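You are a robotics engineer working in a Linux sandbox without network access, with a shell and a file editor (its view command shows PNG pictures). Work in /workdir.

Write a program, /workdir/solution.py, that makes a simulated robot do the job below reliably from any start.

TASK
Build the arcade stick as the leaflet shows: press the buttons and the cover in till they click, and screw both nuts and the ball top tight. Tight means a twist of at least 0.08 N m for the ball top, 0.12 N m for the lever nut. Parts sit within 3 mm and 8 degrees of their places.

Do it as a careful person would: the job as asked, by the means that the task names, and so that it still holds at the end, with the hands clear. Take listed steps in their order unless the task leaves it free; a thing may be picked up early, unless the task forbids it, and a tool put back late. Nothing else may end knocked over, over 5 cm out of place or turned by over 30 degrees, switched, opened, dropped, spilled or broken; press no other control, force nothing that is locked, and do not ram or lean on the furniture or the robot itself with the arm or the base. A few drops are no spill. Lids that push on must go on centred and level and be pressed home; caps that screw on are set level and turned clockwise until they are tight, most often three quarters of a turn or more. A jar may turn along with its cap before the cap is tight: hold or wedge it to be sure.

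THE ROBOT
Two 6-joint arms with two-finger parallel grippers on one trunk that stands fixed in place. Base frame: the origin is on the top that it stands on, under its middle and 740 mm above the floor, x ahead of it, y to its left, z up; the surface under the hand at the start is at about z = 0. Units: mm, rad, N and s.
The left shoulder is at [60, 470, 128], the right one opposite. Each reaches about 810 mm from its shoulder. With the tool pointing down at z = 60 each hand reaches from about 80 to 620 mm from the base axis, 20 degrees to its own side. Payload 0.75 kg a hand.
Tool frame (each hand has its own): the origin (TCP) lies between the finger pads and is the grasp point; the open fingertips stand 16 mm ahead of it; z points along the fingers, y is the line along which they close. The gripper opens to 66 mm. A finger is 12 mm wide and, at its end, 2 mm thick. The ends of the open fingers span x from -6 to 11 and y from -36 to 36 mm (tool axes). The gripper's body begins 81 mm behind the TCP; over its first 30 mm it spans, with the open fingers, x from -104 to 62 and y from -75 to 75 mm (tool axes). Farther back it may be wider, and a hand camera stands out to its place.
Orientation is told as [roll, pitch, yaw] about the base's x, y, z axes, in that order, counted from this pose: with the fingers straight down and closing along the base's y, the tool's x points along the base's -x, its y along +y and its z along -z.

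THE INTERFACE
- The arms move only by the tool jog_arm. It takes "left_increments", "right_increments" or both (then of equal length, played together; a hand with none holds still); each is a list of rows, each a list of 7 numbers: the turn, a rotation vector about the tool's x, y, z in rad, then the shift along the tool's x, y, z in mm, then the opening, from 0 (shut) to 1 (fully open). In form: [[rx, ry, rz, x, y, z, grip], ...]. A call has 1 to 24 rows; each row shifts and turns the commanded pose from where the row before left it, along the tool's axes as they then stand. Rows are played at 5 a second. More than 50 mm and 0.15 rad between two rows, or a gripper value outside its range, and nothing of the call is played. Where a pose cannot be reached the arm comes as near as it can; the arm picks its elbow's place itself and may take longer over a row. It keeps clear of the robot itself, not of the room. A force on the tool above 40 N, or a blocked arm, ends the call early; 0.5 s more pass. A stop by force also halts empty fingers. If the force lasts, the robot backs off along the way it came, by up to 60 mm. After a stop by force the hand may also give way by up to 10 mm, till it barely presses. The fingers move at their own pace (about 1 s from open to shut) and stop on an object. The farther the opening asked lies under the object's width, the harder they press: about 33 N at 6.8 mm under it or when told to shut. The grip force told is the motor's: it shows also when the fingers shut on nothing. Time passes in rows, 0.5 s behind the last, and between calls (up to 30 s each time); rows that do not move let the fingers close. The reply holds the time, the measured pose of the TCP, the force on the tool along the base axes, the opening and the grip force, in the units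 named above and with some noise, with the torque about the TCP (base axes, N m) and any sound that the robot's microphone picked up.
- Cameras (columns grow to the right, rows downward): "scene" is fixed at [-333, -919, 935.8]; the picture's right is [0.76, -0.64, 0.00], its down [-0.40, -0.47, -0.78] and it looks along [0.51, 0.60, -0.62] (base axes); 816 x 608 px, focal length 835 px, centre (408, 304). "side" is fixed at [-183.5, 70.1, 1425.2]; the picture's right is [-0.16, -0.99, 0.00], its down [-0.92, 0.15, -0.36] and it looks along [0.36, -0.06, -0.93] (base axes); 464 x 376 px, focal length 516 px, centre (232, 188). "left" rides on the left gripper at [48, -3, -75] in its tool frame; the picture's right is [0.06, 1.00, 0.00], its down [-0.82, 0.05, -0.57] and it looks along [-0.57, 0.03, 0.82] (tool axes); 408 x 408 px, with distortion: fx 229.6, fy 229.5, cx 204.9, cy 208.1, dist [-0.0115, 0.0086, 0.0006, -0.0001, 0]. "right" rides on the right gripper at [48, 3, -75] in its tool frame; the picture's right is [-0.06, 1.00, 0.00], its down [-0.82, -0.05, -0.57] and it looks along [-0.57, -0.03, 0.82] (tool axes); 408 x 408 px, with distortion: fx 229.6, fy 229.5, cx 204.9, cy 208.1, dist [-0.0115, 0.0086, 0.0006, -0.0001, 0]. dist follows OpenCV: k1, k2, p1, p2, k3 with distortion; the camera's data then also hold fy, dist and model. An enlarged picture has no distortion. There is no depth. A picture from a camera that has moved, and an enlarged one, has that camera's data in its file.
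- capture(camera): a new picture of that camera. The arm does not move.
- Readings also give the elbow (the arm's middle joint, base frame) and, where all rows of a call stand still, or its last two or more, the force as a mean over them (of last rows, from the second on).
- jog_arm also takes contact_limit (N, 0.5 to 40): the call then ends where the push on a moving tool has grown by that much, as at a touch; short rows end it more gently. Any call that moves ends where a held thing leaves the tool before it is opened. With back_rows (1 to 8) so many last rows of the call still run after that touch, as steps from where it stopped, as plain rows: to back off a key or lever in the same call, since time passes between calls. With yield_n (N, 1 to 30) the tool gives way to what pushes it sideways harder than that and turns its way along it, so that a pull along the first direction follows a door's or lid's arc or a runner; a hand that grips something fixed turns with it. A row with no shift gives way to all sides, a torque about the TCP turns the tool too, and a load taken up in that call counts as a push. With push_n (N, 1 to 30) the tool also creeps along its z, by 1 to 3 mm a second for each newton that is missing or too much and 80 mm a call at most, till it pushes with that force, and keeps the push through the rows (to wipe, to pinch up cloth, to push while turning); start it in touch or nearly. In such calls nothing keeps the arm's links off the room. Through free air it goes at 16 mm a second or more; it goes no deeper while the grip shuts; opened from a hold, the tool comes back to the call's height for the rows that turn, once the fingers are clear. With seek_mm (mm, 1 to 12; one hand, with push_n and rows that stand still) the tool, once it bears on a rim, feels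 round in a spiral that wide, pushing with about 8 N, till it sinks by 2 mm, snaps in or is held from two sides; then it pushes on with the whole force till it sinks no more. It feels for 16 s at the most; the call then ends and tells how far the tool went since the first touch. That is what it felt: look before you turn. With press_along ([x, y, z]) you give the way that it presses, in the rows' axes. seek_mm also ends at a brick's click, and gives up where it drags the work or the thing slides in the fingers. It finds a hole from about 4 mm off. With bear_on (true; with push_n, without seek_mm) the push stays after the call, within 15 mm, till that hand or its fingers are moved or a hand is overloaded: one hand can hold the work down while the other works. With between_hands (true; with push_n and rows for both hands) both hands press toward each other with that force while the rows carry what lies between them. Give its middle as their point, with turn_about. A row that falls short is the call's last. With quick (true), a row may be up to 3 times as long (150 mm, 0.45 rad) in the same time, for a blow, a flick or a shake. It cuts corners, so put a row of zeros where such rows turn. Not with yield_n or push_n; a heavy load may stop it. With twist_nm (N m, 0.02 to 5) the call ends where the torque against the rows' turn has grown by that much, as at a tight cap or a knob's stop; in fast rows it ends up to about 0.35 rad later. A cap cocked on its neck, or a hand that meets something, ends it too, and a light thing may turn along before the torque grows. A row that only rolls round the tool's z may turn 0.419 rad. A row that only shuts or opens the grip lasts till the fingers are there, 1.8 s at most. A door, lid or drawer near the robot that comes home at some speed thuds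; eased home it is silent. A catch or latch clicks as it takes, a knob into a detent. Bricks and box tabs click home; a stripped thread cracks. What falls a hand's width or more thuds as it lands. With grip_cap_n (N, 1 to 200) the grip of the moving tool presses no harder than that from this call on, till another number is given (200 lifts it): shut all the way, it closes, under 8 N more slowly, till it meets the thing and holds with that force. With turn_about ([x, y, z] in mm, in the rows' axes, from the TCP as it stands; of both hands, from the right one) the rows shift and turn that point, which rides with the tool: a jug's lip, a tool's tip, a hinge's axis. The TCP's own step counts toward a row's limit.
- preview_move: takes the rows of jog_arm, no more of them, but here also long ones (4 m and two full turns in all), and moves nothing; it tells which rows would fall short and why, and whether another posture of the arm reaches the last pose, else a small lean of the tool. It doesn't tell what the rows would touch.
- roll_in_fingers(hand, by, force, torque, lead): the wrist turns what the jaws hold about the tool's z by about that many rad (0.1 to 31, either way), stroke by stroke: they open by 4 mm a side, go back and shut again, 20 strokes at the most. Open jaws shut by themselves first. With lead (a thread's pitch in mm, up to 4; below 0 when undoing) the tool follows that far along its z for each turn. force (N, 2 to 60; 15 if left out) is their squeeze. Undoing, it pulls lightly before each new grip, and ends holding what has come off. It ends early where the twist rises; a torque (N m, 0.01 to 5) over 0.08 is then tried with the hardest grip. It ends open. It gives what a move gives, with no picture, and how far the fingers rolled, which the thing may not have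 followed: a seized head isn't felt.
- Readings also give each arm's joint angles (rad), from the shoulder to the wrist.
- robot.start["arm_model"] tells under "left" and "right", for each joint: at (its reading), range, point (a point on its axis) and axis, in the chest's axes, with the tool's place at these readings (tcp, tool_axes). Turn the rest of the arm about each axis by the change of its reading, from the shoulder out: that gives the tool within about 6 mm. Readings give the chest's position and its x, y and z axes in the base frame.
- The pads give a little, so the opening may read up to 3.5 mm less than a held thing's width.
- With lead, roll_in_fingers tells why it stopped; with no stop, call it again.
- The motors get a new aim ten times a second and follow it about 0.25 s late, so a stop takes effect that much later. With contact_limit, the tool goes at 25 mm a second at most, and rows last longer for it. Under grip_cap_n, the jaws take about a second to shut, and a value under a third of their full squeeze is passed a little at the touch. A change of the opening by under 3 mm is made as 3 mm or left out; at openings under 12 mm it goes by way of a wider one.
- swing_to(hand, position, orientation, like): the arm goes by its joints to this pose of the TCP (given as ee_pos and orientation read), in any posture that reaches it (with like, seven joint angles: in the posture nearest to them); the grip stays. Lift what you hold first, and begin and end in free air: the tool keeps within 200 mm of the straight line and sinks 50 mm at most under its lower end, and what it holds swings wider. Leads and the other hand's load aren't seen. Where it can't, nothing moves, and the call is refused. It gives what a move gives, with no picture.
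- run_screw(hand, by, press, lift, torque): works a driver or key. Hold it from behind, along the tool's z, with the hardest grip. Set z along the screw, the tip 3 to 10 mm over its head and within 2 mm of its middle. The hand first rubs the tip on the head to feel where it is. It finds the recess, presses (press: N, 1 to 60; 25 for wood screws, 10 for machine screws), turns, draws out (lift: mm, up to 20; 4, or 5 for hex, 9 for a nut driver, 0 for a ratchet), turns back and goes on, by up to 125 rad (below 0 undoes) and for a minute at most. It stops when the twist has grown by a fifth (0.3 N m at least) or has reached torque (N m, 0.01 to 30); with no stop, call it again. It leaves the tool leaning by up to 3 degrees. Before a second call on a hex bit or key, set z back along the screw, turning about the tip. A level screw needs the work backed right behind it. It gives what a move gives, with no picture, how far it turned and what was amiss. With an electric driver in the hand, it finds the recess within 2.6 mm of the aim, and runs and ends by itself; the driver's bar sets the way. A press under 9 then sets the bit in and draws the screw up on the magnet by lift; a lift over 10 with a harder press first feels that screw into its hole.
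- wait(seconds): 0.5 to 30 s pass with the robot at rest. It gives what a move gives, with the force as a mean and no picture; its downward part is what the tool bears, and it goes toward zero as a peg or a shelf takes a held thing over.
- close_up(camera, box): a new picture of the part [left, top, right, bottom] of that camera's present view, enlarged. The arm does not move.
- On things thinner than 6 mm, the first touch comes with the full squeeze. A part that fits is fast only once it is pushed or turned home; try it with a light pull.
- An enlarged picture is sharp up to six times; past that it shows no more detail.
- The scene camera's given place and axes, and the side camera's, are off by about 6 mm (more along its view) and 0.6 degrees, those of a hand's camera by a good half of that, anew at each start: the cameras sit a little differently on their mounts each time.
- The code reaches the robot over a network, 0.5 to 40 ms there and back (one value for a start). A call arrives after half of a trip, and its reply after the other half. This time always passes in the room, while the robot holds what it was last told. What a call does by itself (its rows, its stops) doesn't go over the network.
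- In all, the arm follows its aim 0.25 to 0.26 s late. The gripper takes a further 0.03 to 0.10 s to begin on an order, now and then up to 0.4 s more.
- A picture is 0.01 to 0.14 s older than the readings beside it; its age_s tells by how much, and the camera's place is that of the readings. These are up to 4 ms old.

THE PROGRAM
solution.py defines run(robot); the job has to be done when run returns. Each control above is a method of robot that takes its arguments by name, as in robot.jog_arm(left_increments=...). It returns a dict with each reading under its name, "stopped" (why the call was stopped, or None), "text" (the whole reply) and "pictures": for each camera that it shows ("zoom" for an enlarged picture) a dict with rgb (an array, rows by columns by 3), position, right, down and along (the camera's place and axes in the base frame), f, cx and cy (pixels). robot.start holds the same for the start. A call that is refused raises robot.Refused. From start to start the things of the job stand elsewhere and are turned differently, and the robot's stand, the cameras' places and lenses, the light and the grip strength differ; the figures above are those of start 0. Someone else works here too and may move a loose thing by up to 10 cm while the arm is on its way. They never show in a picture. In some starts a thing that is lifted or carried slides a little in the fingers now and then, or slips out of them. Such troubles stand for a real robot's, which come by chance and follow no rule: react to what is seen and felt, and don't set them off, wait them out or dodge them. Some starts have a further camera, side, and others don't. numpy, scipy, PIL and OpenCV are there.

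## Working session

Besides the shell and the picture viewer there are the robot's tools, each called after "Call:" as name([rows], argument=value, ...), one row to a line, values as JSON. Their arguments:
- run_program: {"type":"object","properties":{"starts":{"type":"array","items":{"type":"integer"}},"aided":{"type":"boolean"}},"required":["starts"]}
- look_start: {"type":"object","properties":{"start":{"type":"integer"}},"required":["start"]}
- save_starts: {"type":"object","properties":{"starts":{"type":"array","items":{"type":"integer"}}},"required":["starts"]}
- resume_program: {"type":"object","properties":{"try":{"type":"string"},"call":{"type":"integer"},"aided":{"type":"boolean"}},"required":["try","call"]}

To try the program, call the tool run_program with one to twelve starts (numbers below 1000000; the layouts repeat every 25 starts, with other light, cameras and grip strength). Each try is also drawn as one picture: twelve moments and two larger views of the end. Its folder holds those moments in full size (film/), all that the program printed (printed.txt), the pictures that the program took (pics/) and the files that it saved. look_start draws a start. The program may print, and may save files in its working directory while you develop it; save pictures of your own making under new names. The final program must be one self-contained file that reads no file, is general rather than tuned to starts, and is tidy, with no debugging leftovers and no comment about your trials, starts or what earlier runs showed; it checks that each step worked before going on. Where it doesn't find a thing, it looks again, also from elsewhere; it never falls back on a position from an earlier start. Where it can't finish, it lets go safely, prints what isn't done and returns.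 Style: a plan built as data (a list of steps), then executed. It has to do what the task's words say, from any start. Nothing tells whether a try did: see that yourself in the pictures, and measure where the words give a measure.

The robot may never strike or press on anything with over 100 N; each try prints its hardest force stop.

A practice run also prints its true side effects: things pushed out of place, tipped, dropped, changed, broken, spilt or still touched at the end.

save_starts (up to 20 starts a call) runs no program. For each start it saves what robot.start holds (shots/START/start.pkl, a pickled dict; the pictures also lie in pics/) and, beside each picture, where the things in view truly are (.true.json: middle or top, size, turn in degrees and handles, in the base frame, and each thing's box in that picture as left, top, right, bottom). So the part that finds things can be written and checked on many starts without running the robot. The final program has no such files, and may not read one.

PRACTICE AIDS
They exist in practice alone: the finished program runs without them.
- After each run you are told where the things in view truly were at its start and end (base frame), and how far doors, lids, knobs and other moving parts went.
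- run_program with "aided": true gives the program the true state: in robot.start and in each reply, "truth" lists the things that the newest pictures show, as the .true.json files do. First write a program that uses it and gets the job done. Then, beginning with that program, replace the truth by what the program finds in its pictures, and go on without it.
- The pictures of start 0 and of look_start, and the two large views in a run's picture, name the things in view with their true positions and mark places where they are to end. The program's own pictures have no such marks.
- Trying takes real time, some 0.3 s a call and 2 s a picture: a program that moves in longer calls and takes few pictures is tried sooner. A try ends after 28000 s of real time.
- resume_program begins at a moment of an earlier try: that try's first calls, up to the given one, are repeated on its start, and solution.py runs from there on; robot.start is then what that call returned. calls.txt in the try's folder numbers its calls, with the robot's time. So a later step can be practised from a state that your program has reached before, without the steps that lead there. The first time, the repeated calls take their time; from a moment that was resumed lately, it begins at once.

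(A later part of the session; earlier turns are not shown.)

```bash
cd /workdir; cat src/e_room.py src/f_bench.py
```

```text
# ---------------------------------------------------------------- the room

BENCH_AREA = np.array([-30.0, -640.0, 700.0, 660.0])
CASE_AREA = level(270, 0, CASE_HEIGHT, -90 * DEG)
TRAY_FLOOR, RIM_HEIGHT, RIM_WIDTH = 4.0, 12.3, 3.2
TRAY_SIZES = {1: np.array([272.6, 232.5]), -1: np.array([272.6, 210.8])}
LEAFLET_FOOT = Prism(190, 420, 0, 6)
LEAFLET_SHEET = pose(turn((0, 25 * DEG, 0)), (-95, 0, 0)), [Prism(60, 420, 0, 300, 0, 30)]
UNDER_THE_MAT = Prism(4000, 4000, -100, -8)
ROBOT_SOLIDS = [cylinder(104, 0, 75), Prism(80, 110, 0, 170, 20), cylinder(70, 0, 1500)] + [
    solid for y in (470, -470) for solid in (Prism(204, 204, 0, 22, 55, 60, y), cylinder(135, 0, 165, 60, y))]


@dataclass
class Tray:
    pose: np.ndarray
    size: np.ndarray

    @cached_property
    def solids(self):
        (wide, deep), thick, high = self.size + 1, RIM_WIDTH + 1, RIM_HEIGHT + 0.5
        return [Prism(wide, deep, -20, -4)] + [
            solid for k in (-0.5, 0.5) for solid in (Prism(thick, deep, 0, high, 0, k * (wide - thick)),
                                                     Prism(wide, thick, 0, high, 0, 0, k * (deep - thick)))]

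    def moved(self, x, y, spin):
        return Tray(self.pose @ level(x, y, 0, spin / self.size[0]), self.size)

    def rim(self):
        """Rows of point, tangent and contrast along both edges of the rim's bright top."""
        rows, signs = [], np.array([(1, 1), (-1, 1), (-1, -1), (1, -1), (1, 1)])
        for inset, contrast in ((0, DARKER), (RIM_WIDTH, LIGHTER)):
            corners = carry(self.pose, np.c_[signs * (self.size / 2 - inset), np.full(5, RIM_HEIGHT)])
            rows += [with_contrast(np.c_[np.linspace(a, b, 50)[2:-2], np.tile(unit(b - a), (46, 1))], contrast)
                     for a, b in zip(corners, corners[1:])]
        return np.vstack(rows)

    def fitted(self, views):
        """The tray, moved so that its rim lies where the pictures show it."""
        def misses(values):
            points = self.moved(*values).rim()[:, :3]
            return np.concatenate([values / 5] + [
                ((view.pixels(carry(inverse(view.pose), points[shown])) - goals) * pull).sum(1) for view, shown, goals, pull in found])

        values = np.zeros(3)
        for reach in (7, 4, 2.5, 1.5):
            rows, found = self.moved(*values).rim(), []
            for view in views:
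                into, scale = inverse(view.pose), 0.85 * view.focal[0] / view.pose[2, 3]
                shown = view.shows(carry(into, rows[:, :3])) & (length(carry(into, rows[:, :3])) < 500)
                if shown.sum() > 10:
                    pixels, normals = edge_pixels(view, rows[shown], into)
                    offsets, trust = find_edges(view, pixels, normals, rows[shown, 6:], reach * scale)
                    found.append((view, shown, pixels + offsets[:, None] * normals, normals * trust[:, None] * 2 / scale / reach))
            values = least_squares(misses, values, loss="cauchy", xtol=1e-3, ftol=1e-3).x
        return self.moved(*values)


def find_on_mat(mat, xs, ys, size, area):
    """The pose of the rectangle of this size, its middle within an area, that best explains a gap in the mat."""
    half = int(length(np.array(size)) / 4) + 8
    x, y = np.meshgrid(*[2.0 * np.arange(-half, half + 1)] * 2)
    inside = np.outer((ys > area[1]) & (ys < area[3]), (xs > area[0]) & (xs < area[2]))
    best = []
    for yaw in np.arange(-20, 20.1, 0.5) * DEG:
        apart = Prism(*size, -99, 99).distance(carry(level(0, 0, 0, -yaw), np.dstack([x, y, 0 * x])))
        kernel = np.float32(apart * np.exp(-0.5 * (apart / 4) ** 2))
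        _, score, _, (i, j) = cv2.minMaxLoc(cv2.filter2D(mat, -1, kernel, borderType=cv2.BORDER_CONSTANT) * inside)
        best.append((score, xs[i], ys[j], 0, yaw))
    return level(*max(best)[1:])


class Room:
    """What stands on and round the bench."""

    def __init__(self):
        self.case = CASE_AREA
        self.trays = []
        self.leaflet = None
        self.walls = []
        self.loose = []
        self.fitted = []    # their poses are given on the case
        self.tones = {kind: np.array(kind.tones) for kind in KINDS}

    def map_furniture(self, views):
        """Finds the trays, the leaflet and the walls where no picture shows the green mat."""
        xs, ys = np.arange(-60, 780, 2.0), np.arange(-700, 720, 2.0)
        green = np.full((len(ys), len(xs)), -9, np.float32)
        for view in (view for view in views if view.dist.any()):
            pixels, known = flatten(view, inverse(view.pose), xs, ys)
            green = np.maximum(green, np.where(known > 0, view.sample(view.tones, pixels) @ np.float32([0, -0.25, 1]), -9))
        low, high = np.percentile(green[green > -9], (15, 75))
        mat = np.float32(np.clip(2 * (green - low) / (high - low) - 1, -0.7, 0.7) * (green > -9))
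        for side, size in TRAY_SIZES.items():
            rough = find_on_mat(mat, xs, ys, size + 4, (200, side * 300 - 110, 400, side * 300 + 110))
            self.trays.append(Tray(rough, size).fitted(views))
        self.leaflet = find_on_mat(mat, xs, ys, (LEAFLET_FOOT.wide, LEAFLET_FOOT.deep), (480, -130, 680, 130))
        far, left = xs[np.cumsum(mat[np.abs(np.abs(ys) - 400) < 100].sum(0) * (xs > 550)).argmax()], \
            ys[np.cumsum(mat[:, np.abs(xs - 400) < 200].sum(1) * (ys > 480)).argmax()]
        self.walls = [Prism(400, 4000, 0, 2000, 0, far + 200), Prism(4000, 400, 0, 2000, 0, 0, left + 200)]

    def place_case(self, seen):
        self.case = level(*seen[:2, 3], CASE_HEIGHT, yaw_of(seen))

    def floor(self, place):
        on_tray = any(tray.solids[0].distance(carry(inverse(tray.pose), (*place[:2], -10))) < -2 for tray in self.trays)
        return TRAY_FLOOR if on_tray else 0.0

    def top(self, place):
        """The height of what a part would lie on at a place."""
        on_case = CASE_BODY.distance(carry(inverse(self.case), (*place[:2], CASE_HEIGHT / 2))) < 0
        return CASE_HEIGHT if on_case else self.floor(place)

    def parts(self, kind):
        return [thing for thing in self.loose if thing.kind is kind]

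    def surplus(self):
        """The loose things of those kinds of which the map holds more than there are."""
        kinds = [thing.kind for thing in self.loose + self.fitted]
        return [thing for thing in self.loose if kinds.count(thing.kind) > thing.kind.count]

    def on_case(self):
        return [(thing.pose, thing.kind.form.solids) for thing in self.fitted]

    def furniture(self):
        bodies = [(np.eye(4), ROBOT_SOLIDS + self.walls), (np.eye(4), [UNDER_THE_MAT]), (self.case, CASE_SOLIDS)]
        if self.leaflet is not None:
            bodies += [(self.leaflet, [LEAFLET_FOOT]), (self.leaflet @ LEAFLET_SHEET[0], LEAFLET_SHEET[1])]
        return bodies + [(self.case @ place, solids) for place, solids in self.on_case()]

    def obstacles(self, apart_from=None):
        return (self.furniture() + [(tray.pose, tray.solids) for tray in self.trays]
                + [(thing.pose, thing.kind.form.solids) for thing in self.loose if thing is not apart_from])

    def in_sight(self, eye, place):
        ray = place + np.arange(0, 300, 3.0)[:, None] * unit(eye - place)
        return clearance(self.furniture(), ray[ray[:, 2] < eye[2]], 0.0) > 0

    def add(self, view, things):
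        """Enters sightings of standing parts in the map; of two at one place the surer one stays."""
        for thing in things:
            thing.pose = level(*thing.place[:2], self.floor(thing.place), yaw_of(thing.pose))
            thing.sure = thing.kind is not BALL or thing.place[2] > 0   # a ball off the trays has rolled
            if self.in_sight(view.pose[:3, 3], thing.place + UP * min(thing.kind.form.height, 30)) and self.enter(thing):
                face = carry(inverse(view.pose) @ thing.pose, thing.kind.form.face)
                self.tones[thing.kind] = np.median(view.sample(view.tones, view.pixels(face)), axis=0)

    def enter(self, thing):
        rivals = [other for other in self.loose if thing.shades(other.middle) or other.shades(thing.middle)]
        if any(other.merit >= thing.merit for other in rivals):
            return False
        self.loose = [other for other in self.loose if other not in rivals] + [thing]
        return True

    def kind_at(self, views, form, place):
        """The kind of this form whose colour the pictures show best at a pose."""
        tones = []
        for view in views:
            points = carry(inverse(view.pose) @ place, form.skin)
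            tones += list(view.sample(view.tones, view.pixels(0.8 * points + 0.2 * points.mean(0))))
        return max((kind for kind in KINDS if kind.form is form), key=lambda kind: resemblance(tones, np.array(kind.tones)).sum())

    def strays(self, view, kind):
        """Places where a picture shows the colour of a kind that no known part accounts for."""
        wanted, into, view = self.tones[kind], inverse(view.pose), copy(view)
        view.free = view.free.copy()
        for thing, frame in [(thing, into) for thing in self.loose] + [(thing, into @ self.case) for thing in self.fitted]:
            points = carry(frame @ thing.pose, thing.kind.form.skin)
            if resemblance(self.tones[thing.kind], wanted) > 0.05 and points[:, 2].min() > 20:
                view.cover(points[cv2.convexHull(np.float32(points[:, :2] / points[:, 2:]), returnPoints=False)[:, 0]],
                           2 * view.focal[0] / points[:, 2].min())
        eye, height, places = view.pose[:3, 3], min(kind.form.radius, 14), []
        for ray in colour_patches(view, wanted, kind.form.radius * view.focal[0] / eye[2]) @ view.pose[:3, :3].T:
            high, low = (eye + ray * (z + height - eye[2]) / min(ray[2], -1e-3) for z in (CASE_HEIGHT, 0))
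            place = high if self.top(high) == CASE_HEIGHT else low
            if (place[:2] > BENCH_AREA[:2]).all() and (place[:2] < BENCH_AREA[2:]).all() and self.in_sight(eye, place):
                places.append(place)
        return places


def clearance(bodies, points, margins):
    """How far, up to 25 mm, points keep from the bodies beyond their margins."""
    margins = np.broadcast_to(margins, len(points))
    least = 25.0
    for place, solids in bodies:
        local = carry(inverse(place), points)
        near = ((local[:, 2] - margins < max(solid.high for solid in solids) + least)
                & (np.hypot(local[:, 0], local[:, 1]) - margins < max(solid.extent for solid in solids) + least))
        if near.any():
            least = min(least, (distance_to(solids, local[near]) - margins[near]).min())
    return least


# ---------------------------------------------------------------- getting about

WIDE_SEARCH, CLOSE_SEARCH = (8, 6, 6, 4, 4, 3, 2, 1.5, 1.2), (8, 6, 6, 4, 4, 3, 2.4, 2, 2)
# Looks of the left hand, mirrored for the right: aim (x, y), yaw and pitch in degrees, distance.
CALIBRATION_LOOKS = [((0, 30), 0, 0, 290), ((-10, -20), 45, 0, 220), ((20, 80), 0, 0, 170),
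                     ((-20, 40), -50, 28, 310), ((0, 50), -95, 32, 320), ((10, 50), -130, 20, 260),
                     ((-10, -10), -140, 0, 230), ((20, -30), -70, 0, 190), ((-20, 60), -90, -8, 200)]
SURVEY_LOOKS = [((300, 70), -90, 0, 390), ((80, 270), -170, 20, 390), ((300, 240), -90, 0, 390),
                ((550, 340), 0, 8, 390), ((330, 410), 90, 0, 390)]
SURVEY_BOXES = [None, [0, 0, 208, 208], [200, 0, 408, 208]]


def sight_pose(target, yaw, pitch, distance, angle=10 * DEG):
    """The tool's pose that shows a target at a distance, this far off the fingers' direction."""
    sight = np.array([48 - distance * np.sin(angle), 0, distance * np.cos(angle) - 75])
    return tool_pose(target, yaw, pitch) @ shift(*-sight)


def square(place, reach):
    return np.r_[np.maximum(place[:2] - reach, BENCH_AREA[:2]), np.minimum(place[:2] + reach, BENCH_AREA[2:])]


class Rig:
    """Both hands in the room: calibration, free moves and the survey."""

    def __init__(self, robot):
        self.hands = [Hand(robot, side) for side in ("left", "right")]
        self.busy = self.hands[0]
        self.room = Room()

    def other(self, hand):
        return self.hands[hand is self.hands[0]]

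    def obstacles(self, hand, apart_from=None):
        """What a hand has to keep off; the other arm is parked unless it holds something."""
        other = self.other(hand)
        return self.room.obstacles(apart_from) + (other.bodies(other.joints) if other.held else [])

    def gap(self, hand, postures, width, load=None, apart_from=None):
        return clearance(self.obstacles(hand, apart_from), *hand.skin(postures, width, load))

    def ways(self, hand, goal):
        """Paths to a posture, the plainest first."""
        def over(joints, height):
            here = hand.pose_at(joints)
            return joints if here[2, 3] >= height else hand.reach(raised(here, height - here[2, 3]), joints)

        ends = hand.joints, goal
        yield [goal]
        for height in (120, 150, 190):
            yield [over(joints, height) for joints in ends] + [goal]
        inward = shift(*70 * unit((hand.chain.shoulder - hand.pose[:3, 3]) * (1, 1, 0)))
        yield [hand.reach(inward @ hand.pose, hand.joints), goal]
        for x, y, height in ((330, 330, 170), (300, 230, 200), (380, 400, 230)):
            hubs = [hand.reach(pose(hand.pose_at(joints)[:3, :3], (x, hand.sign * y, height)), joints) for joints in ends]
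            yield [over(ends[0], 120)] + hubs + [over(goal, 120), goal]

    def travel(self, hand, goal):
        """Moves a hand to a posture, round whatever stands in the way."""
        if goal is None:
            raise Trouble(f"the {hand.side} hand cannot reach there")
        if not hand.anchored:
            hand.anchor()
        enough = min(15.0, self.gap(hand, [hand.joints, goal], hand.width, hand.held) - 1)
        best = (-np.inf, None)
        for stops in self.ways(hand, goal):
            path = [hand.joints]
            for stop in stops:
                if stop is not None and np.abs(stop - path[-1]).max() > 1e-4:
                    path += hand.route(stop, path[-1])
            halves = [(a + b) / 2 for a, b in zip(path, path[1:])]
            best = max(best, (self.gap(hand, path + halves, hand.width, hand.held), path), key=lambda entry: entry[0])
            if best[0] >= enough:
                break
        if best[0] < min(enough, 0.0):
            raise Trouble(f"the {hand.side} hand finds no free way")
        hand.go(best[1][1:] or [goal])
        if length(hand.miss(hand.pose_at(goal))) > 20:
            hand.anchored = False
            raise Trouble(f"the {hand.side} hand did not get where it was sent")

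    def park(self, hand):
        aside = tool_pose((330, hand.sign * 400, 240), 0)
        if length(hand.miss(aside)) > 30:
            self.travel(hand, hand.reach(aside))

    def take_turn(self, hand):
        self.park(self.other(hand))
        self.busy = hand

    def sight_case(self, view, reach, turns):
        trials = search_case(view, inverse(view.pose) @ self.room.case, reach, np.arange(-turns, turns + 1, 2.5) * DEG)
        fits = [fit_case(view, trial, (30, 30, 30, 0.1, 0.1, 0.1), WIDE_SEARCH, self.room.fitted) for trial in trials[:3]]
        best = max(fits, key=lambda fit: fit.matched)
        return best if best.share > 0.5 and best.matched > 150 else None

    def search_for_case(self, hand):
        """Finds the case anew from high above."""
        self.take_turn(hand)
        for yaw in (0, -45, 45):
            aim = self.room.case[:3, 3] + (0, hand.sign * 30, 0)
            self.travel(hand, hand.reach_near(sight_pose(aim, hand.sign * yaw * DEG, 0, 290)))
            view = hand.look()
            fit = self.sight_case(view, 120, 35)
            if fit:
                self.room.place_case(view.pose @ fit.seen)
                return
        raise Trouble("the case is not to be found")

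    def calibrate(self):
        room, sightings = self.room, []
        fingers = {hand: hand.find_fingers(hand.look()) for hand in self.hands}
        for hand in self.hands:
            self.take_turn(hand)
            for (x, y), yaw, pitch, distance in CALIBRATION_LOOKS:
                aim = room.case[:3, 3] + (x, hand.sign * y, 0)
                self.travel(hand, hand.reach_near(sight_pose(aim, hand.sign * yaw * DEG, pitch * DEG, distance)))
                view = hand.look()
                known = sum(seen_by is hand for seen_by, _, _ in sightings)
                fit = self.sight_case(view, *((30, 5) if known else (110, 20)))
                if fit:
                    sightings.append((hand, view.joints, fit))
                    if len(sightings) == 1:
                        room.place_case(view.pose @ fit.seen)
                    if known in (0, 3):
                        room.case = calibrate(self.hands, fingers, sightings, room.case)
            if sum(seen_by is hand for seen_by, _, _ in sightings) < 4:
                raise Trouble(f"the {hand.side} camera does not find the case")
        room.case = calibrate(self.hands, fingers, sightings, room.case)

    def overview(self, aside=0):
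        """Pictures of the whole bench; the looks are turned aside by so many degrees."""
        views = []
        for hand in self.hands[::-1]:
            self.take_turn(hand)
            hand.jaws = 1.0
            for (x, y), yaw, pitch, distance in SURVEY_LOOKS:
                aim = np.array([x, hand.sign * y, 0])
                self.travel(hand, hand.reach_near(sight_pose(aim, hand.sign * (yaw + aside) * DEG, pitch * DEG, distance)))
                views += [hand.look(box) for box in SURVEY_BOXES]
        return views

    def survey(self):
        views = self.overview()
        self.room.map_furniture(views)
        for view in views:
            self.room.add(view, detect(view, KINDS, square(view.pose[:3, 3], 400)))
```

```bash
cd /workdir; cat src/g_skills.py
```

```text
# ---------------------------------------------------------------- finding loose parts

class Finder(Rig):
    """Finds parts that have been moved or have fallen."""

    def missing(self, kind):
        """How many parts of a kind are not accounted for."""
        things = self.room.loose + self.room.fitted + [hand.held for hand in self.hands if hand.held]
        return kind.count - sum(thing.kind is kind for thing in things)

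    def nearest(self, place):
        hand = min(self.hands, key=lambda hand: length(place - hand.chain.shoulder))
        self.take_turn(hand)
        hand.jaws = 1.0
        return hand

    def viewpoints(self, hand, place):
        """Three postures that show a place closely, from directions as far apart as may be."""
        options = []
        for yaw, pitch in product(range(-150, 151, 30), (0, 25)):
            joints = hand.reach(sight_pose(place, hand.chain.bearing(place) + yaw * DEG, pitch * DEG, 220, 27 * DEG))
            if joints is not None and length((hand.pose_at(joints)[:3, 3] - hand.chain.shoulder)[:2]) > 210:
                eye = (hand.pose_at(joints) @ hand.mount)[:3, 3]
                if self.room.in_sight(eye, place) and self.gap(hand, [joints], FULL_OPENING) > 12:
                    options.append((unit(eye - place), joints))
        best = max(combinations(options, 3), default=(),
                   key=lambda three: min(length(a[0] - b[0]) for a, b in combinations(three, 2)))
        return sorted((joints for _, joints in best), key=lambda joints: abs(joints[5] - hand.joints[5]))

    def examine(self, kind, place):
        """Looks closely for a part of a kind that lies anyhow near a place; tells whether it is there."""
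        room, hand, views = self.room, self.nearest(place), []
        for joints in self.viewpoints(hand, place):
            self.travel(hand, joints)
            views.append(hand.look_at(place, 1.5 * kind.form.extent + 22))
        there = [thing for thing in room.loose if thing.shades(place)]
        room.loose = [thing for thing in room.loose if thing not in there]
        forms = (LARGE, BALL.form) if kind in (RED, BALL) else (kind.form,)
        fits = [(*locate(views, form, place, room.obstacles()), form) for form in forms if views]
        _, score, found, form = max(fits, key=lambda fit: fit[0], default=(0, 0, None, None))
        note("examined", kind.name, place, score, *(() if found is None else (found[:3, 3], tilt_of(found) / DEG)), True)
        if score < 0.48:
            room.loose += [thing for thing in there if thing.kind is not kind]
            return False
        thing = Thing(room.kind_at(views, form, found), found, 1.0, 2.0, standing=False, sure=form is not BALL.form)
        if tilt_of(found) < 7 * DEG and abs(thing.place[2] - room.floor(thing.place)) < 5:
            thing.pose, thing.standing = level(*thing.place[:2], room.floor(thing.place), yaw_of(found)), True
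        return room.enter(thing) and thing.kind is kind

    def follow_up(self, views, kind, near, tried):
        """Examines the places where pictures show what may be a part of a kind; tells whether one was there."""
        room = self.room
        known, strays = room.parts(kind), [place for view in views for place in room.strays(view, kind)[:2]]
        for view in views:
            room.add(view, detect(view, KINDS, square(near, 170 if len(views) == 1 else 900)))
        new = [thing for thing in room.parts(kind) if not any(other.shades(thing.middle) for other in known)]
        room.loose = [thing for thing in room.loose if thing not in new]
        note("leads", [thing.middle for thing in new], strays)
        for place in [thing.middle for thing in new] + sorted(strays, key=lambda place: length(place - near))[:2 + len(views) // 2]:
            if all(length(place - other) > 15 for other in tried):
                tried.append(place)
                if self.examine(kind, place):
                    return True
        return False

    def look_round(self, place, kind):
        """Looks at the surroundings of a place from several sides, till one more part of a kind shows."""
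        tried = []
        for side, radius in ((0, 160), (120, 300), (-120, 300)):
            hand = self.nearest(place)
            yaw = hand.chain.bearing(place) + side * DEG
            self.travel(hand, hand.reach_near(sight_pose(place, yaw, 0, 320, 16 * DEG)))
            if self.follow_up([hand.look_at(place, radius)], kind, place, tried):
                return

    def search(self, kind):
        """Looks all over the bench for a kind of which the map holds no part."""
        for thing in self.room.surplus():
            if not self.room.parts(kind):
                self.examine(kind, thing.middle)
        for aside in (35, -35):
            if not self.room.parts(kind):
                self.follow_up(self.overview(aside), kind, self.room.case[:3, 3], [])
        if not self.room.parts(kind):
            raise Defeat(f"no {kind.name} is to be seen")


# ---------------------------------------------------------------- picking parts up and putting them down

STANDOFF = 70.0
AHEAD_BOX = [84, 10, 324, 250]
# Pitch and sway of the fingers on a part, the least first.
LEANS = np.array([(0, 0), (12, 0), (-12, 0), (0, 8), (0, -8), (22, 0), (-22, 0), (14, 8), (14, -8), (-14, 8), (-14, -8),
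                  (32, 0), (-30, 0), (0, 15), (0, -15), (40, 0), (-40, 0)]) * DEG
LEAN_COST = np.array([1, 2.2]) / (4 * DEG)


@dataclass
class Grasp:
    hand: Hand
    thing: Thing
    grip: Grip
    on_part: np.ndarray     # the tool's pose in the part's frame
    opening: float = 0.0
    cost: float = np.inf
    postures: tuple = ()    # at the standoff and at the part

    @property
    def tool(self):
        return self.thing.pose @ self.on_part


def shortfall(gap):
    return np.inf if gap < 0.5 else 12 / gap + max(0.0, 6 - gap)


def cheapest(entries):
    return min(entries, key=lambda entry: entry[0], default=(np.inf, None))


def lean_of(tool):
    return np.pi - tilt_of(tool)


def loose_sigma(form, lean):
    lean = 1e-4 if form is BALL.form else lean
    return 4, 4, 4, lean, lean, 3 * DEG if form.symmetry else 1e-4


def holds_on(form, pitch, sway):
    """Grips and poses of the tool on a part, from its top and from its other sides."""
    for grip, side in [(form.grip, 0)] + [(form.rescue, side * DEG) for side in (90, -90, 180)]:
        if not sway or (form.symmetry and abs(np.sin(sway)) * grip.width < 7.2):
            yield from ((grip, grip.tool(yaw, pitch, sway, side)) for yaw in grip.yaws)


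def fingers_clear(form, on_part, width):
    return distance_to(form.solids, carry(on_part, gripper_skin(width)[:, :3])).min() > 0.8


class Handler(Finder):
    """Takes loose parts and sets them down."""

    def __init__(self, robot):
        super().__init__(robot)
        self.failed = []    # poses of the tool in which it got no hold

    def grasp(self, hand, thing, grip, on_part):
        """A way to take a part where it is, with what speaks against it."""
        grasp, floor = Grasp(hand, thing, grip, on_part), self.room.floor(thing.middle)
        for lift in (0, 1.5, 3):
            grasp.on_part = inverse(thing.pose) @ raised(thing.pose @ on_part, lift)
            if (carry(grasp.tool, gripper_skin(grip.width + 7)[:, :3])[:, 2].min() > floor + 0.8
                    and fingers_clear(thing.kind.form, grasp.on_part, grip.width + 7)):
                break
        else:
            return grasp
        joints = hand.reach(grasp.tool)
        before = None if joints is None else hand.reach(grasp.tool @ shift(0, 0, -STANDOFF), joints)
        if before is None or abs(joints[5]) > 2.7:
            return grasp
        postures = [joints + t * (before - joints) for t in (0, 0.15, 0.3, 0.6, 1)]
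        closing = 2 + min(self.gap(hand, [joints], grip.width + spare, apart_from=thing) for spare in (0, 6))
        for extra, spare in ((0, 12), (3, 7)):
            if grasp.cost > extra and closing > 2.5:
                opening = min(grip.width + spare, FULL_OPENING)
                cost = extra + shortfall(min(closing, self.gap(hand, postures, opening, apart_from=thing)))
                grasp.cost, grasp.opening = min((grasp.cost, grasp.opening), (cost, opening))
        grasp.cost += 8 * sum(length((grasp.tool - other)[:3, 3]) < 12 and abs(grasp.tool[:3, 1] @ other[:3, 1]) > 0.9
                              for other in self.failed)
        grasp.cost += 0.4 * abs(joints[5]) + lift / 2
        grasp.postures = before, joints
        return grasp

    def grasps(self, hand, thing, lean=(0.0, 0.0)):
        """The few best ways for a hand to take a part with its fingers at a pitch and a sway."""
        found, distance = [], length((thing.middle - hand.chain.shoulder)[:2])
        for grip, on_part in holds_on(thing.kind.form, *lean):
            slant = lean_of(thing.pose @ on_part)
            if slant < 48 * DEG and distance < 620 + 200 * np.sin(slant):
                found.append(self.grasp(hand, thing, grip, on_part))
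                found[-1].cost += max(np.abs(lean) @ LEAN_COST, 0.6 * slant * LEAN_COST[0])
        return sorted((grasp for grasp in found if grasp.cost < np.inf), key=lambda grasp: grasp.cost)[:4]

    def placing(self, hand, width, in_hand, seat, turns, heights, roll=0.0):
        """The best turn of a part on a seat, as a cost and the part's pose.

        in_hand is the part's pose in the tool's frame; the fingers have to be free at the two heights
        over the seat, and on the way through a clockwise roll.
        """
        found = []
        inward = unit((self.room.case[:3, 3] - seat[:3, 3]) * (1, 1, 0))
        for yaw in turns:
            placed = seat @ level(0, 0, 0, yaw)
            tools = [raised(placed, height) @ inverse(in_hand) for height in heights]
            tools += [raised(placed @ level(0, 0, 0, -t * roll), heights[0]) @ inverse(in_hand)
                      for t in np.linspace(0, 1, int(roll / 0.4) + 1)[1:]]
            postures = [hand.reach(tools[0])]
            while postures[-1] is not None and len(postures) < len(tools):
                postures.append(hand.reach(tools[len(postures)], postures[-1]))
            if postures[-1] is not None and max(abs(joints[5]) for joints in postures) < 2.85:
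                cost = shortfall(clearance(self.room.obstacles(), *hand.skin(postures, width + 6)) + 2)
                cost += 1.5 * (1 - tools[0][:3, 0] @ inward) + 0.2 * (abs(postures[0][5]) + abs(postures[0][5] - hand.joints[5]))
                found.append((cost, placed))
        return cheapest(found)

    def measure(self, hand, view, thing):
        """Renews the pose of a part that a hand is about to take; tells whether the picture bears it out."""
        form, prior = thing.kind.form, inverse(view.pose) @ thing.pose
        covers = () if thing.standing else in_frame(view.pose, self.obstacles(hand, thing))
        lean, span, doubt = (0.4 * DEG, 3, (5, 5, 1.2)) if thing.standing else (2 * DEG, 7, (3, 3, 3))
        fit = search_form(view, form, prior, loose_sigma(form, lean), span, covers)
        note("  raw", twist_of(inverse(prior) @ fit.seen) / [1, 1, 1, DEG, DEG, DEG], fit.matched, fit.tried)
        seen = view.pose @ weigh(form, fit.seen, prior, doubt)
        thing.pose = level(*seen[:3, 3], yaw_of(seen)) if thing.standing else seen
        return edge_score(view, showing_edges(view, form, fit.seen, covers), fit.seen) > 0.4

    def sight_again(self, view, thing):
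        """Renews the map round a standing part from a close look; tells whether the part is still there."""
        room, area = self.room, square(thing.place, 60 + thing.kind.form.radius)
        room.trays = [tray.fitted([view]) for tray in room.trays]
        room.loose.remove(thing)
        room.add(view, detect(view, [thing.kind], area, 0.5) + detect(view, [kind for kind in KINDS if kind is not thing.kind], area))
        for found in room.parts(thing.kind):
            if length(found.place - thing.place) < 14:
                period = thing.kind.form.symmetry
                thing.pose = level(*found.place, yaw_of(thing.pose) + (period and wrap(yaw_of(found.pose) - yaw_of(thing.pose), period)))
                room.loose[room.loose.index(found)] = thing
                return True
        return False

    def pick(self, grasp):
        hand, thing = grasp.hand, grasp.thing
        self.take_turn(hand)
        hand.jaws = 1.0
        self.travel(hand, grasp.postures[0])
        view = hand.look(AHEAD_BOX)
        if thing.standing and not self.sight_again(view, thing):
            raise Trouble(f"the {thing.kind.name} is no longer where it was")
        if self.grasp(hand, thing, grasp.grip, grasp.on_part).cost > grasp.cost + 6:
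            raise Trouble(f"something is in the way of the {thing.kind.name}")
        self.measure(hand, view, thing)
        self.room.loose.remove(thing)
        self.close_in(grasp)
        self.feel(hand, (0.8, 3.0, 0.8) if thing.standing else (2.0, 3.0, 2.0))
        hand.rise(45)

    def close_in(self, grasp):
        """Goes from the standoff to a part, measuring it once more on the way, and shuts the fingers on it."""
        hand, thing = grasp.hand, grasp.thing
        hand.jaws = grasp.opening / FULL_OPENING
        hand.go(hand.line(grasp.tool @ shift(0, 0, -26), 14))
        if not self.measure(hand, hand.look(AHEAD_BOX), thing):
            raise Trouble(f"the {thing.kind.name} has moved")
        self.failed.append(grasp.tool)
        hand.settle(grasp.tool, 1.4, 7.0, (1, 1, 0.8))
        if length(hand.miss(grasp.tool)) > 3.5:
            raise Trouble(f"the fingers do not get round the {thing.kind.name}")
        hand.set_opening(0, grip_cap_n=200)
        note("width", hand.width, hand.miss(grasp.tool), hand.reading("force"))
        if not hand.holds(grasp.grip):
            raise Trouble(f"the {thing.kind.name} is not squarely between the fingers")
        hand.held = Thing(thing.kind, grasp.grip.squared(inverse(hand.pose) @ thing.pose), grip=grasp.grip, sure=thing.sure)
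        self.failed.pop()

    def feel(self, hand, doubt):
        """Measures how the part sits in the fingers; doubt is how far it may have shifted, along the tool's axes."""
        held = hand.held
        form = held.kind.form
        view = hand.look(AHEAD_BOX)
        prior, pads = inverse(hand.mount) @ held.pose, inverse(hand.mount) @ shift(*held.grip.pads)
        fit = search_form(view, form, prior, loose_sigma(form, 0.1 * DEG), 5)
        if form is not BALL.form:
            starts = [pads @ twist((0, 0, 0, 0, angle * DEG, 0)) @ inverse(pads) @ prior for angle in (0, 8, -8, 17, -17)]
            tipped = max((search_form(view, form, start, loose_sigma(form, 4 * DEG), 5) for start in starts), key=lambda fit: fit.share)
            note("  tipped ", twist_of(inverse(prior) @ tipped.seen) / [1, 1, 1, DEG, DEG, DEG], tipped.matched, tipped.tried)
            fit = tipped if tipped.share > 1.15 * fit.share else fit
        note("  in hand", twist_of(inverse(prior) @ fit.seen) / [1, 1, 1, DEG, DEG, DEG], fit.matched, fit.tried, "w", hand.width)
        slid = abs(np.cross(unit(prior[:3, 3]), fit.seen[:3, 3])[0])
        held.pose = hand.mount @ weigh(form, fit.seen, prior, np.add(doubt, (slid, 0, 1.5 * slid)), inverse(hand.mount))
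        note("held", held.place)

    def let_go(self, hand, distance):
        """Opens the fingers a little and draws them back."""
        opening = hand.held.grip.width + 7 if hand.held else max(hand.width + 8, 30)
        hand.held = None
        hand.set_opening(opening)
        hand.go(hand.line(hand.pose @ shift(0, 0, -distance), 9))

    def free_spots(self, radius, near):
        """Flat, empty places on the bench, those nearest to a place first."""
        circle = np.vstack([spots(2 * radius * k / 4, 0) for k in range(1, 5)] + [ring(2 * radius, 0).rim(0, 6)[:, :3]])
        grid = np.array([(x, y, 0.0) for x in range(100, 520, 20) for y in range(-400, 401, 20)])
        for spot in grid[np.argsort(length(grid - near))]:
            spot = spot + UP * self.room.floor(spot)
            if clearance(self.room.obstacles(), circle + spot + UP * 1.0, 0.0) > 2:
                yield level(*spot)

    def put_down(self, hand, taker):
        """Sets the held part down where the taker can take it with its fingers straight down.

        A part that is not held from its top is laid down as it comes, and examined.
        """
        held = hand.held
        form, upright = held.kind.form, held.sure and held.from_top
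        lying = np.eye(4) if upright else pose(DOWN, (0, 0, 0)) @ shift(*-held.grip.pads) @ held.pose
        lying = raised(lying, -carry(lying, form.skin)[:, 2].min() * (not upright))
        in_hand = held.pose @ inverse(lying)
        near = np.array([330.0, 60 * (hand.sign + taker.sign) + 100 * (hand is taker) * hand.sign, 0])
        for spot in islice(self.free_spots((form.radius if upright else form.extent) + 22, near), 40):
            cost, placed = self.placing(hand, held.grip.width, in_hand, spot, np.arange(0, 360, 30) * DEG, (0, 40))
            if cost < 10 and any(grasp.cost < 6 for grasp in self.grasps(taker, Thing(held.kind, placed))):
                break
        else:
            raise Trouble(f"there is no room to set the {held.kind.name} down")
        self.travel(hand, hand.reach(raised(placed, 40) @ inverse(in_hand)))
        self.feel(hand, (0.5, 0.5, 0.5))
        hand.follow(hand.line(raised(placed @ lying, -2) @ inverse(held.pose), 7))
        thing = Thing(held.kind, hand.pose @ held.pose)
        self.let_go(hand, 45)
        if upright:
            self.room.loose.append(Thing(held.kind, level(*thing.place[:2], placed[2, 3], yaw_of(placed)), sharpness=1.0))
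        elif not self.examine(held.kind, thing.middle):
            raise Trouble(f"the {held.kind.name} has not stayed where it was put")


# ---------------------------------------------------------------- turning parts over between the hands

MEETING_PLACES = [(290, 0, 220), (230, 0, 250), (260, 90, 240), (260, -90, 240)]
# How the other hand is turned to look at a held ball: round the fingers that hold it, and away from them.
BALL_LOOKS = np.array([(180, 120), (0, 115), (180, 62)]) * DEG


class Juggler(Handler):
    """Turns a part the right way up by passing it from hand to hand."""

    def meet(self, giver, relative):
        """Postures of both arms in mid-air, with a cost, in which the other tool has this pose in the giver's frame."""
        taker, found = self.other(giver), []
        angle = tilt_of(relative)
        normal = unit(np.cross(UP, relative[:3, 2]) + (0, 1e-3, 0))
        own = pose(np.c_[UP, normal, np.cross(UP, normal)], giver.held.middle)
        for place, heading, share in product(MEETING_PLACES, np.arange(0, 360, 30) * DEG, (0.35, 0.5, 0.65, 0.8)):
            way = turn(UP * heading) @ (1, 0, 0)
            pointing, across = np.sin(share * angle) * way - np.cos(share * angle) * UP, np.cross(UP, way)
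            tool = pose(np.c_[pointing, across, np.cross(pointing, across)], place) @ inverse(own)
            mine = giver.reach_tilted(tool) if way[1] * giver.sign < 0.1 else None
            others = None if mine is None else taker.reach_tilted(tool @ relative)
            before = None if others is None else taker.reach(tool @ relative @ shift(0, 0, -STANDOFF), others)
            if before is not None:
                strain = sum(abs(joints[3]) + 1 / joints[4] + 0.3 * abs(joints[5]) for joints in (mine, others))
                found.append((strain + 2 * (1 - share) * angle, tool, mine, before))
        for cost, tool, mine, before in sorted(found, key=lambda entry: entry[0]):
            after = giver.reach(tool @ shift(0, 0, -STANDOFF), mine)
            if after is not None and clearance(giver.bodies(mine), *taker.skin([before], FULL_OPENING)) > 15:
                skins = giver.skin([mine, after], FULL_OPENING), taker.skin([before], FULL_OPENING)
                if all(clearance(self.room.obstacles(), points, margins + 45) > 0 for points, margins in skins):
                    return cost, (mine, before)
        return np.inf, None

    def takes(self, taker, held):
        """Ways to take a part out of the other hand, from nearer its top; the best first."""
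        found, fingers = [], [(inverse(held.pose), gripper_solids(held.grip.width - 2))]
        for pitch in np.array([0, 22, -22, 40, -40]) * DEG:
            for grip, on_part in holds_on(held.kind.form, pitch, 0.0):
                opening = min(grip.width + 12, FULL_OPENING)
                if lean_of(on_part) < lean_of(held.pose) + 25 * DEG and fingers_clear(held.kind.form, on_part, opening):
                    skin = gripper_skin(opening)
                    gap = min(clearance(fingers, carry(on_part @ shift(0, 0, -back), skin[:, :3]), skin[:, 3]) for back in (0, 8, 20))
                    cost = shortfall(gap - 1) + 4 * lean_of(on_part) + 4 * max(0.0, tilt_of(held.pose @ on_part) - 100 * DEG)
                    found.append(Grasp(taker, held, grip, on_part, opening, cost + 10 * (grip is not held.kind.form.grip)))
        return sorted((grasp for grasp in found if grasp.cost < np.inf), key=lambda grasp: grasp.cost)

    def present(self, giver, posture):
        """Holds the part out; gives it as a thing in the room."""
        self.park(self.other(giver))
        self.travel(giver, posture)
        giver.relax()
        return Thing(giver.held.kind, giver.pose @ giver.held.pose, standing=False, sure=giver.held.sure)

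    def hand_over(self, giver):
        taker = self.other(giver)
        for grasp in self.takes(taker, giver.held)[:12]:
            cost, postures = self.meet(giver, grasp.tool)
            if postures:
                break
        else:
            return self.put_down(giver, giver)
        note("hand over", giver.side, grasp.cost, cost, lean_of(grasp.on_part) / DEG, tilt_of(grasp.tool) / DEG, *postures)
        grasp.thing = self.present(giver, postures[0])
        taker.jaws = 1.0
        try:
            self.travel(taker, taker.reach(grasp.tool @ shift(0, 0, -STANDOFF), postures[1]))
            self.measure(taker, taker.look(AHEAD_BOX), grasp.thing)
            self.close_in(grasp)
            self.busy = taker
        finally:
            self.let_go(self.other(self.busy), STANDOFF)
            self.park(self.other(self.busy))
        self.feel(taker, (2.0, 3.0, 2.0))

    def hole_seen(self, holder, hand):
        """Looks at the held ball with a hand's camera; where its hole shows, the ball's pose is set by it."""
        held = holder.held
        thing = Thing(BALL, holder.pose @ held.pose, standing=False)
        view = hand.look_at(thing.middle, 28)
        hole = find_hole(view, inverse(view.pose) @ thing.pose) if hand is holder or self.measure(hand, view, thing) else None
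        if hole is not None:
            held.pose, held.sure = swung(held.pose, turn_between(-UP, hole), BALL.form.middle), True
        return hole is not None

    def orient_ball(self, holder):
        """Finds out which way the hole of the held ball points.  Where it shows nowhere, it is under a finger."""
        held, other = holder.held, self.other(holder)
        if self.hole_seen(holder, holder) or held.sure:
            return
        for spin, slant in BALL_LOOKS:
            look = level(*held.middle, spin) @ twist((0, 0, 0, 0, -slant, 0)) @ shift(32, 0, -5)
            postures = None if held.sure else self.meet(holder, look)[1]
            if postures:
                self.present(holder, postures[0])
                other.jaws = 1.0
                try:
                    self.travel(other, postures[1])
                    self.hole_seen(holder, other)
                finally:
                    self.park(other)
        if not held.sure:
            held.pose = swung(held.pose, turn_between(UP, held.pose[1, :3]), BALL.form.middle)
```

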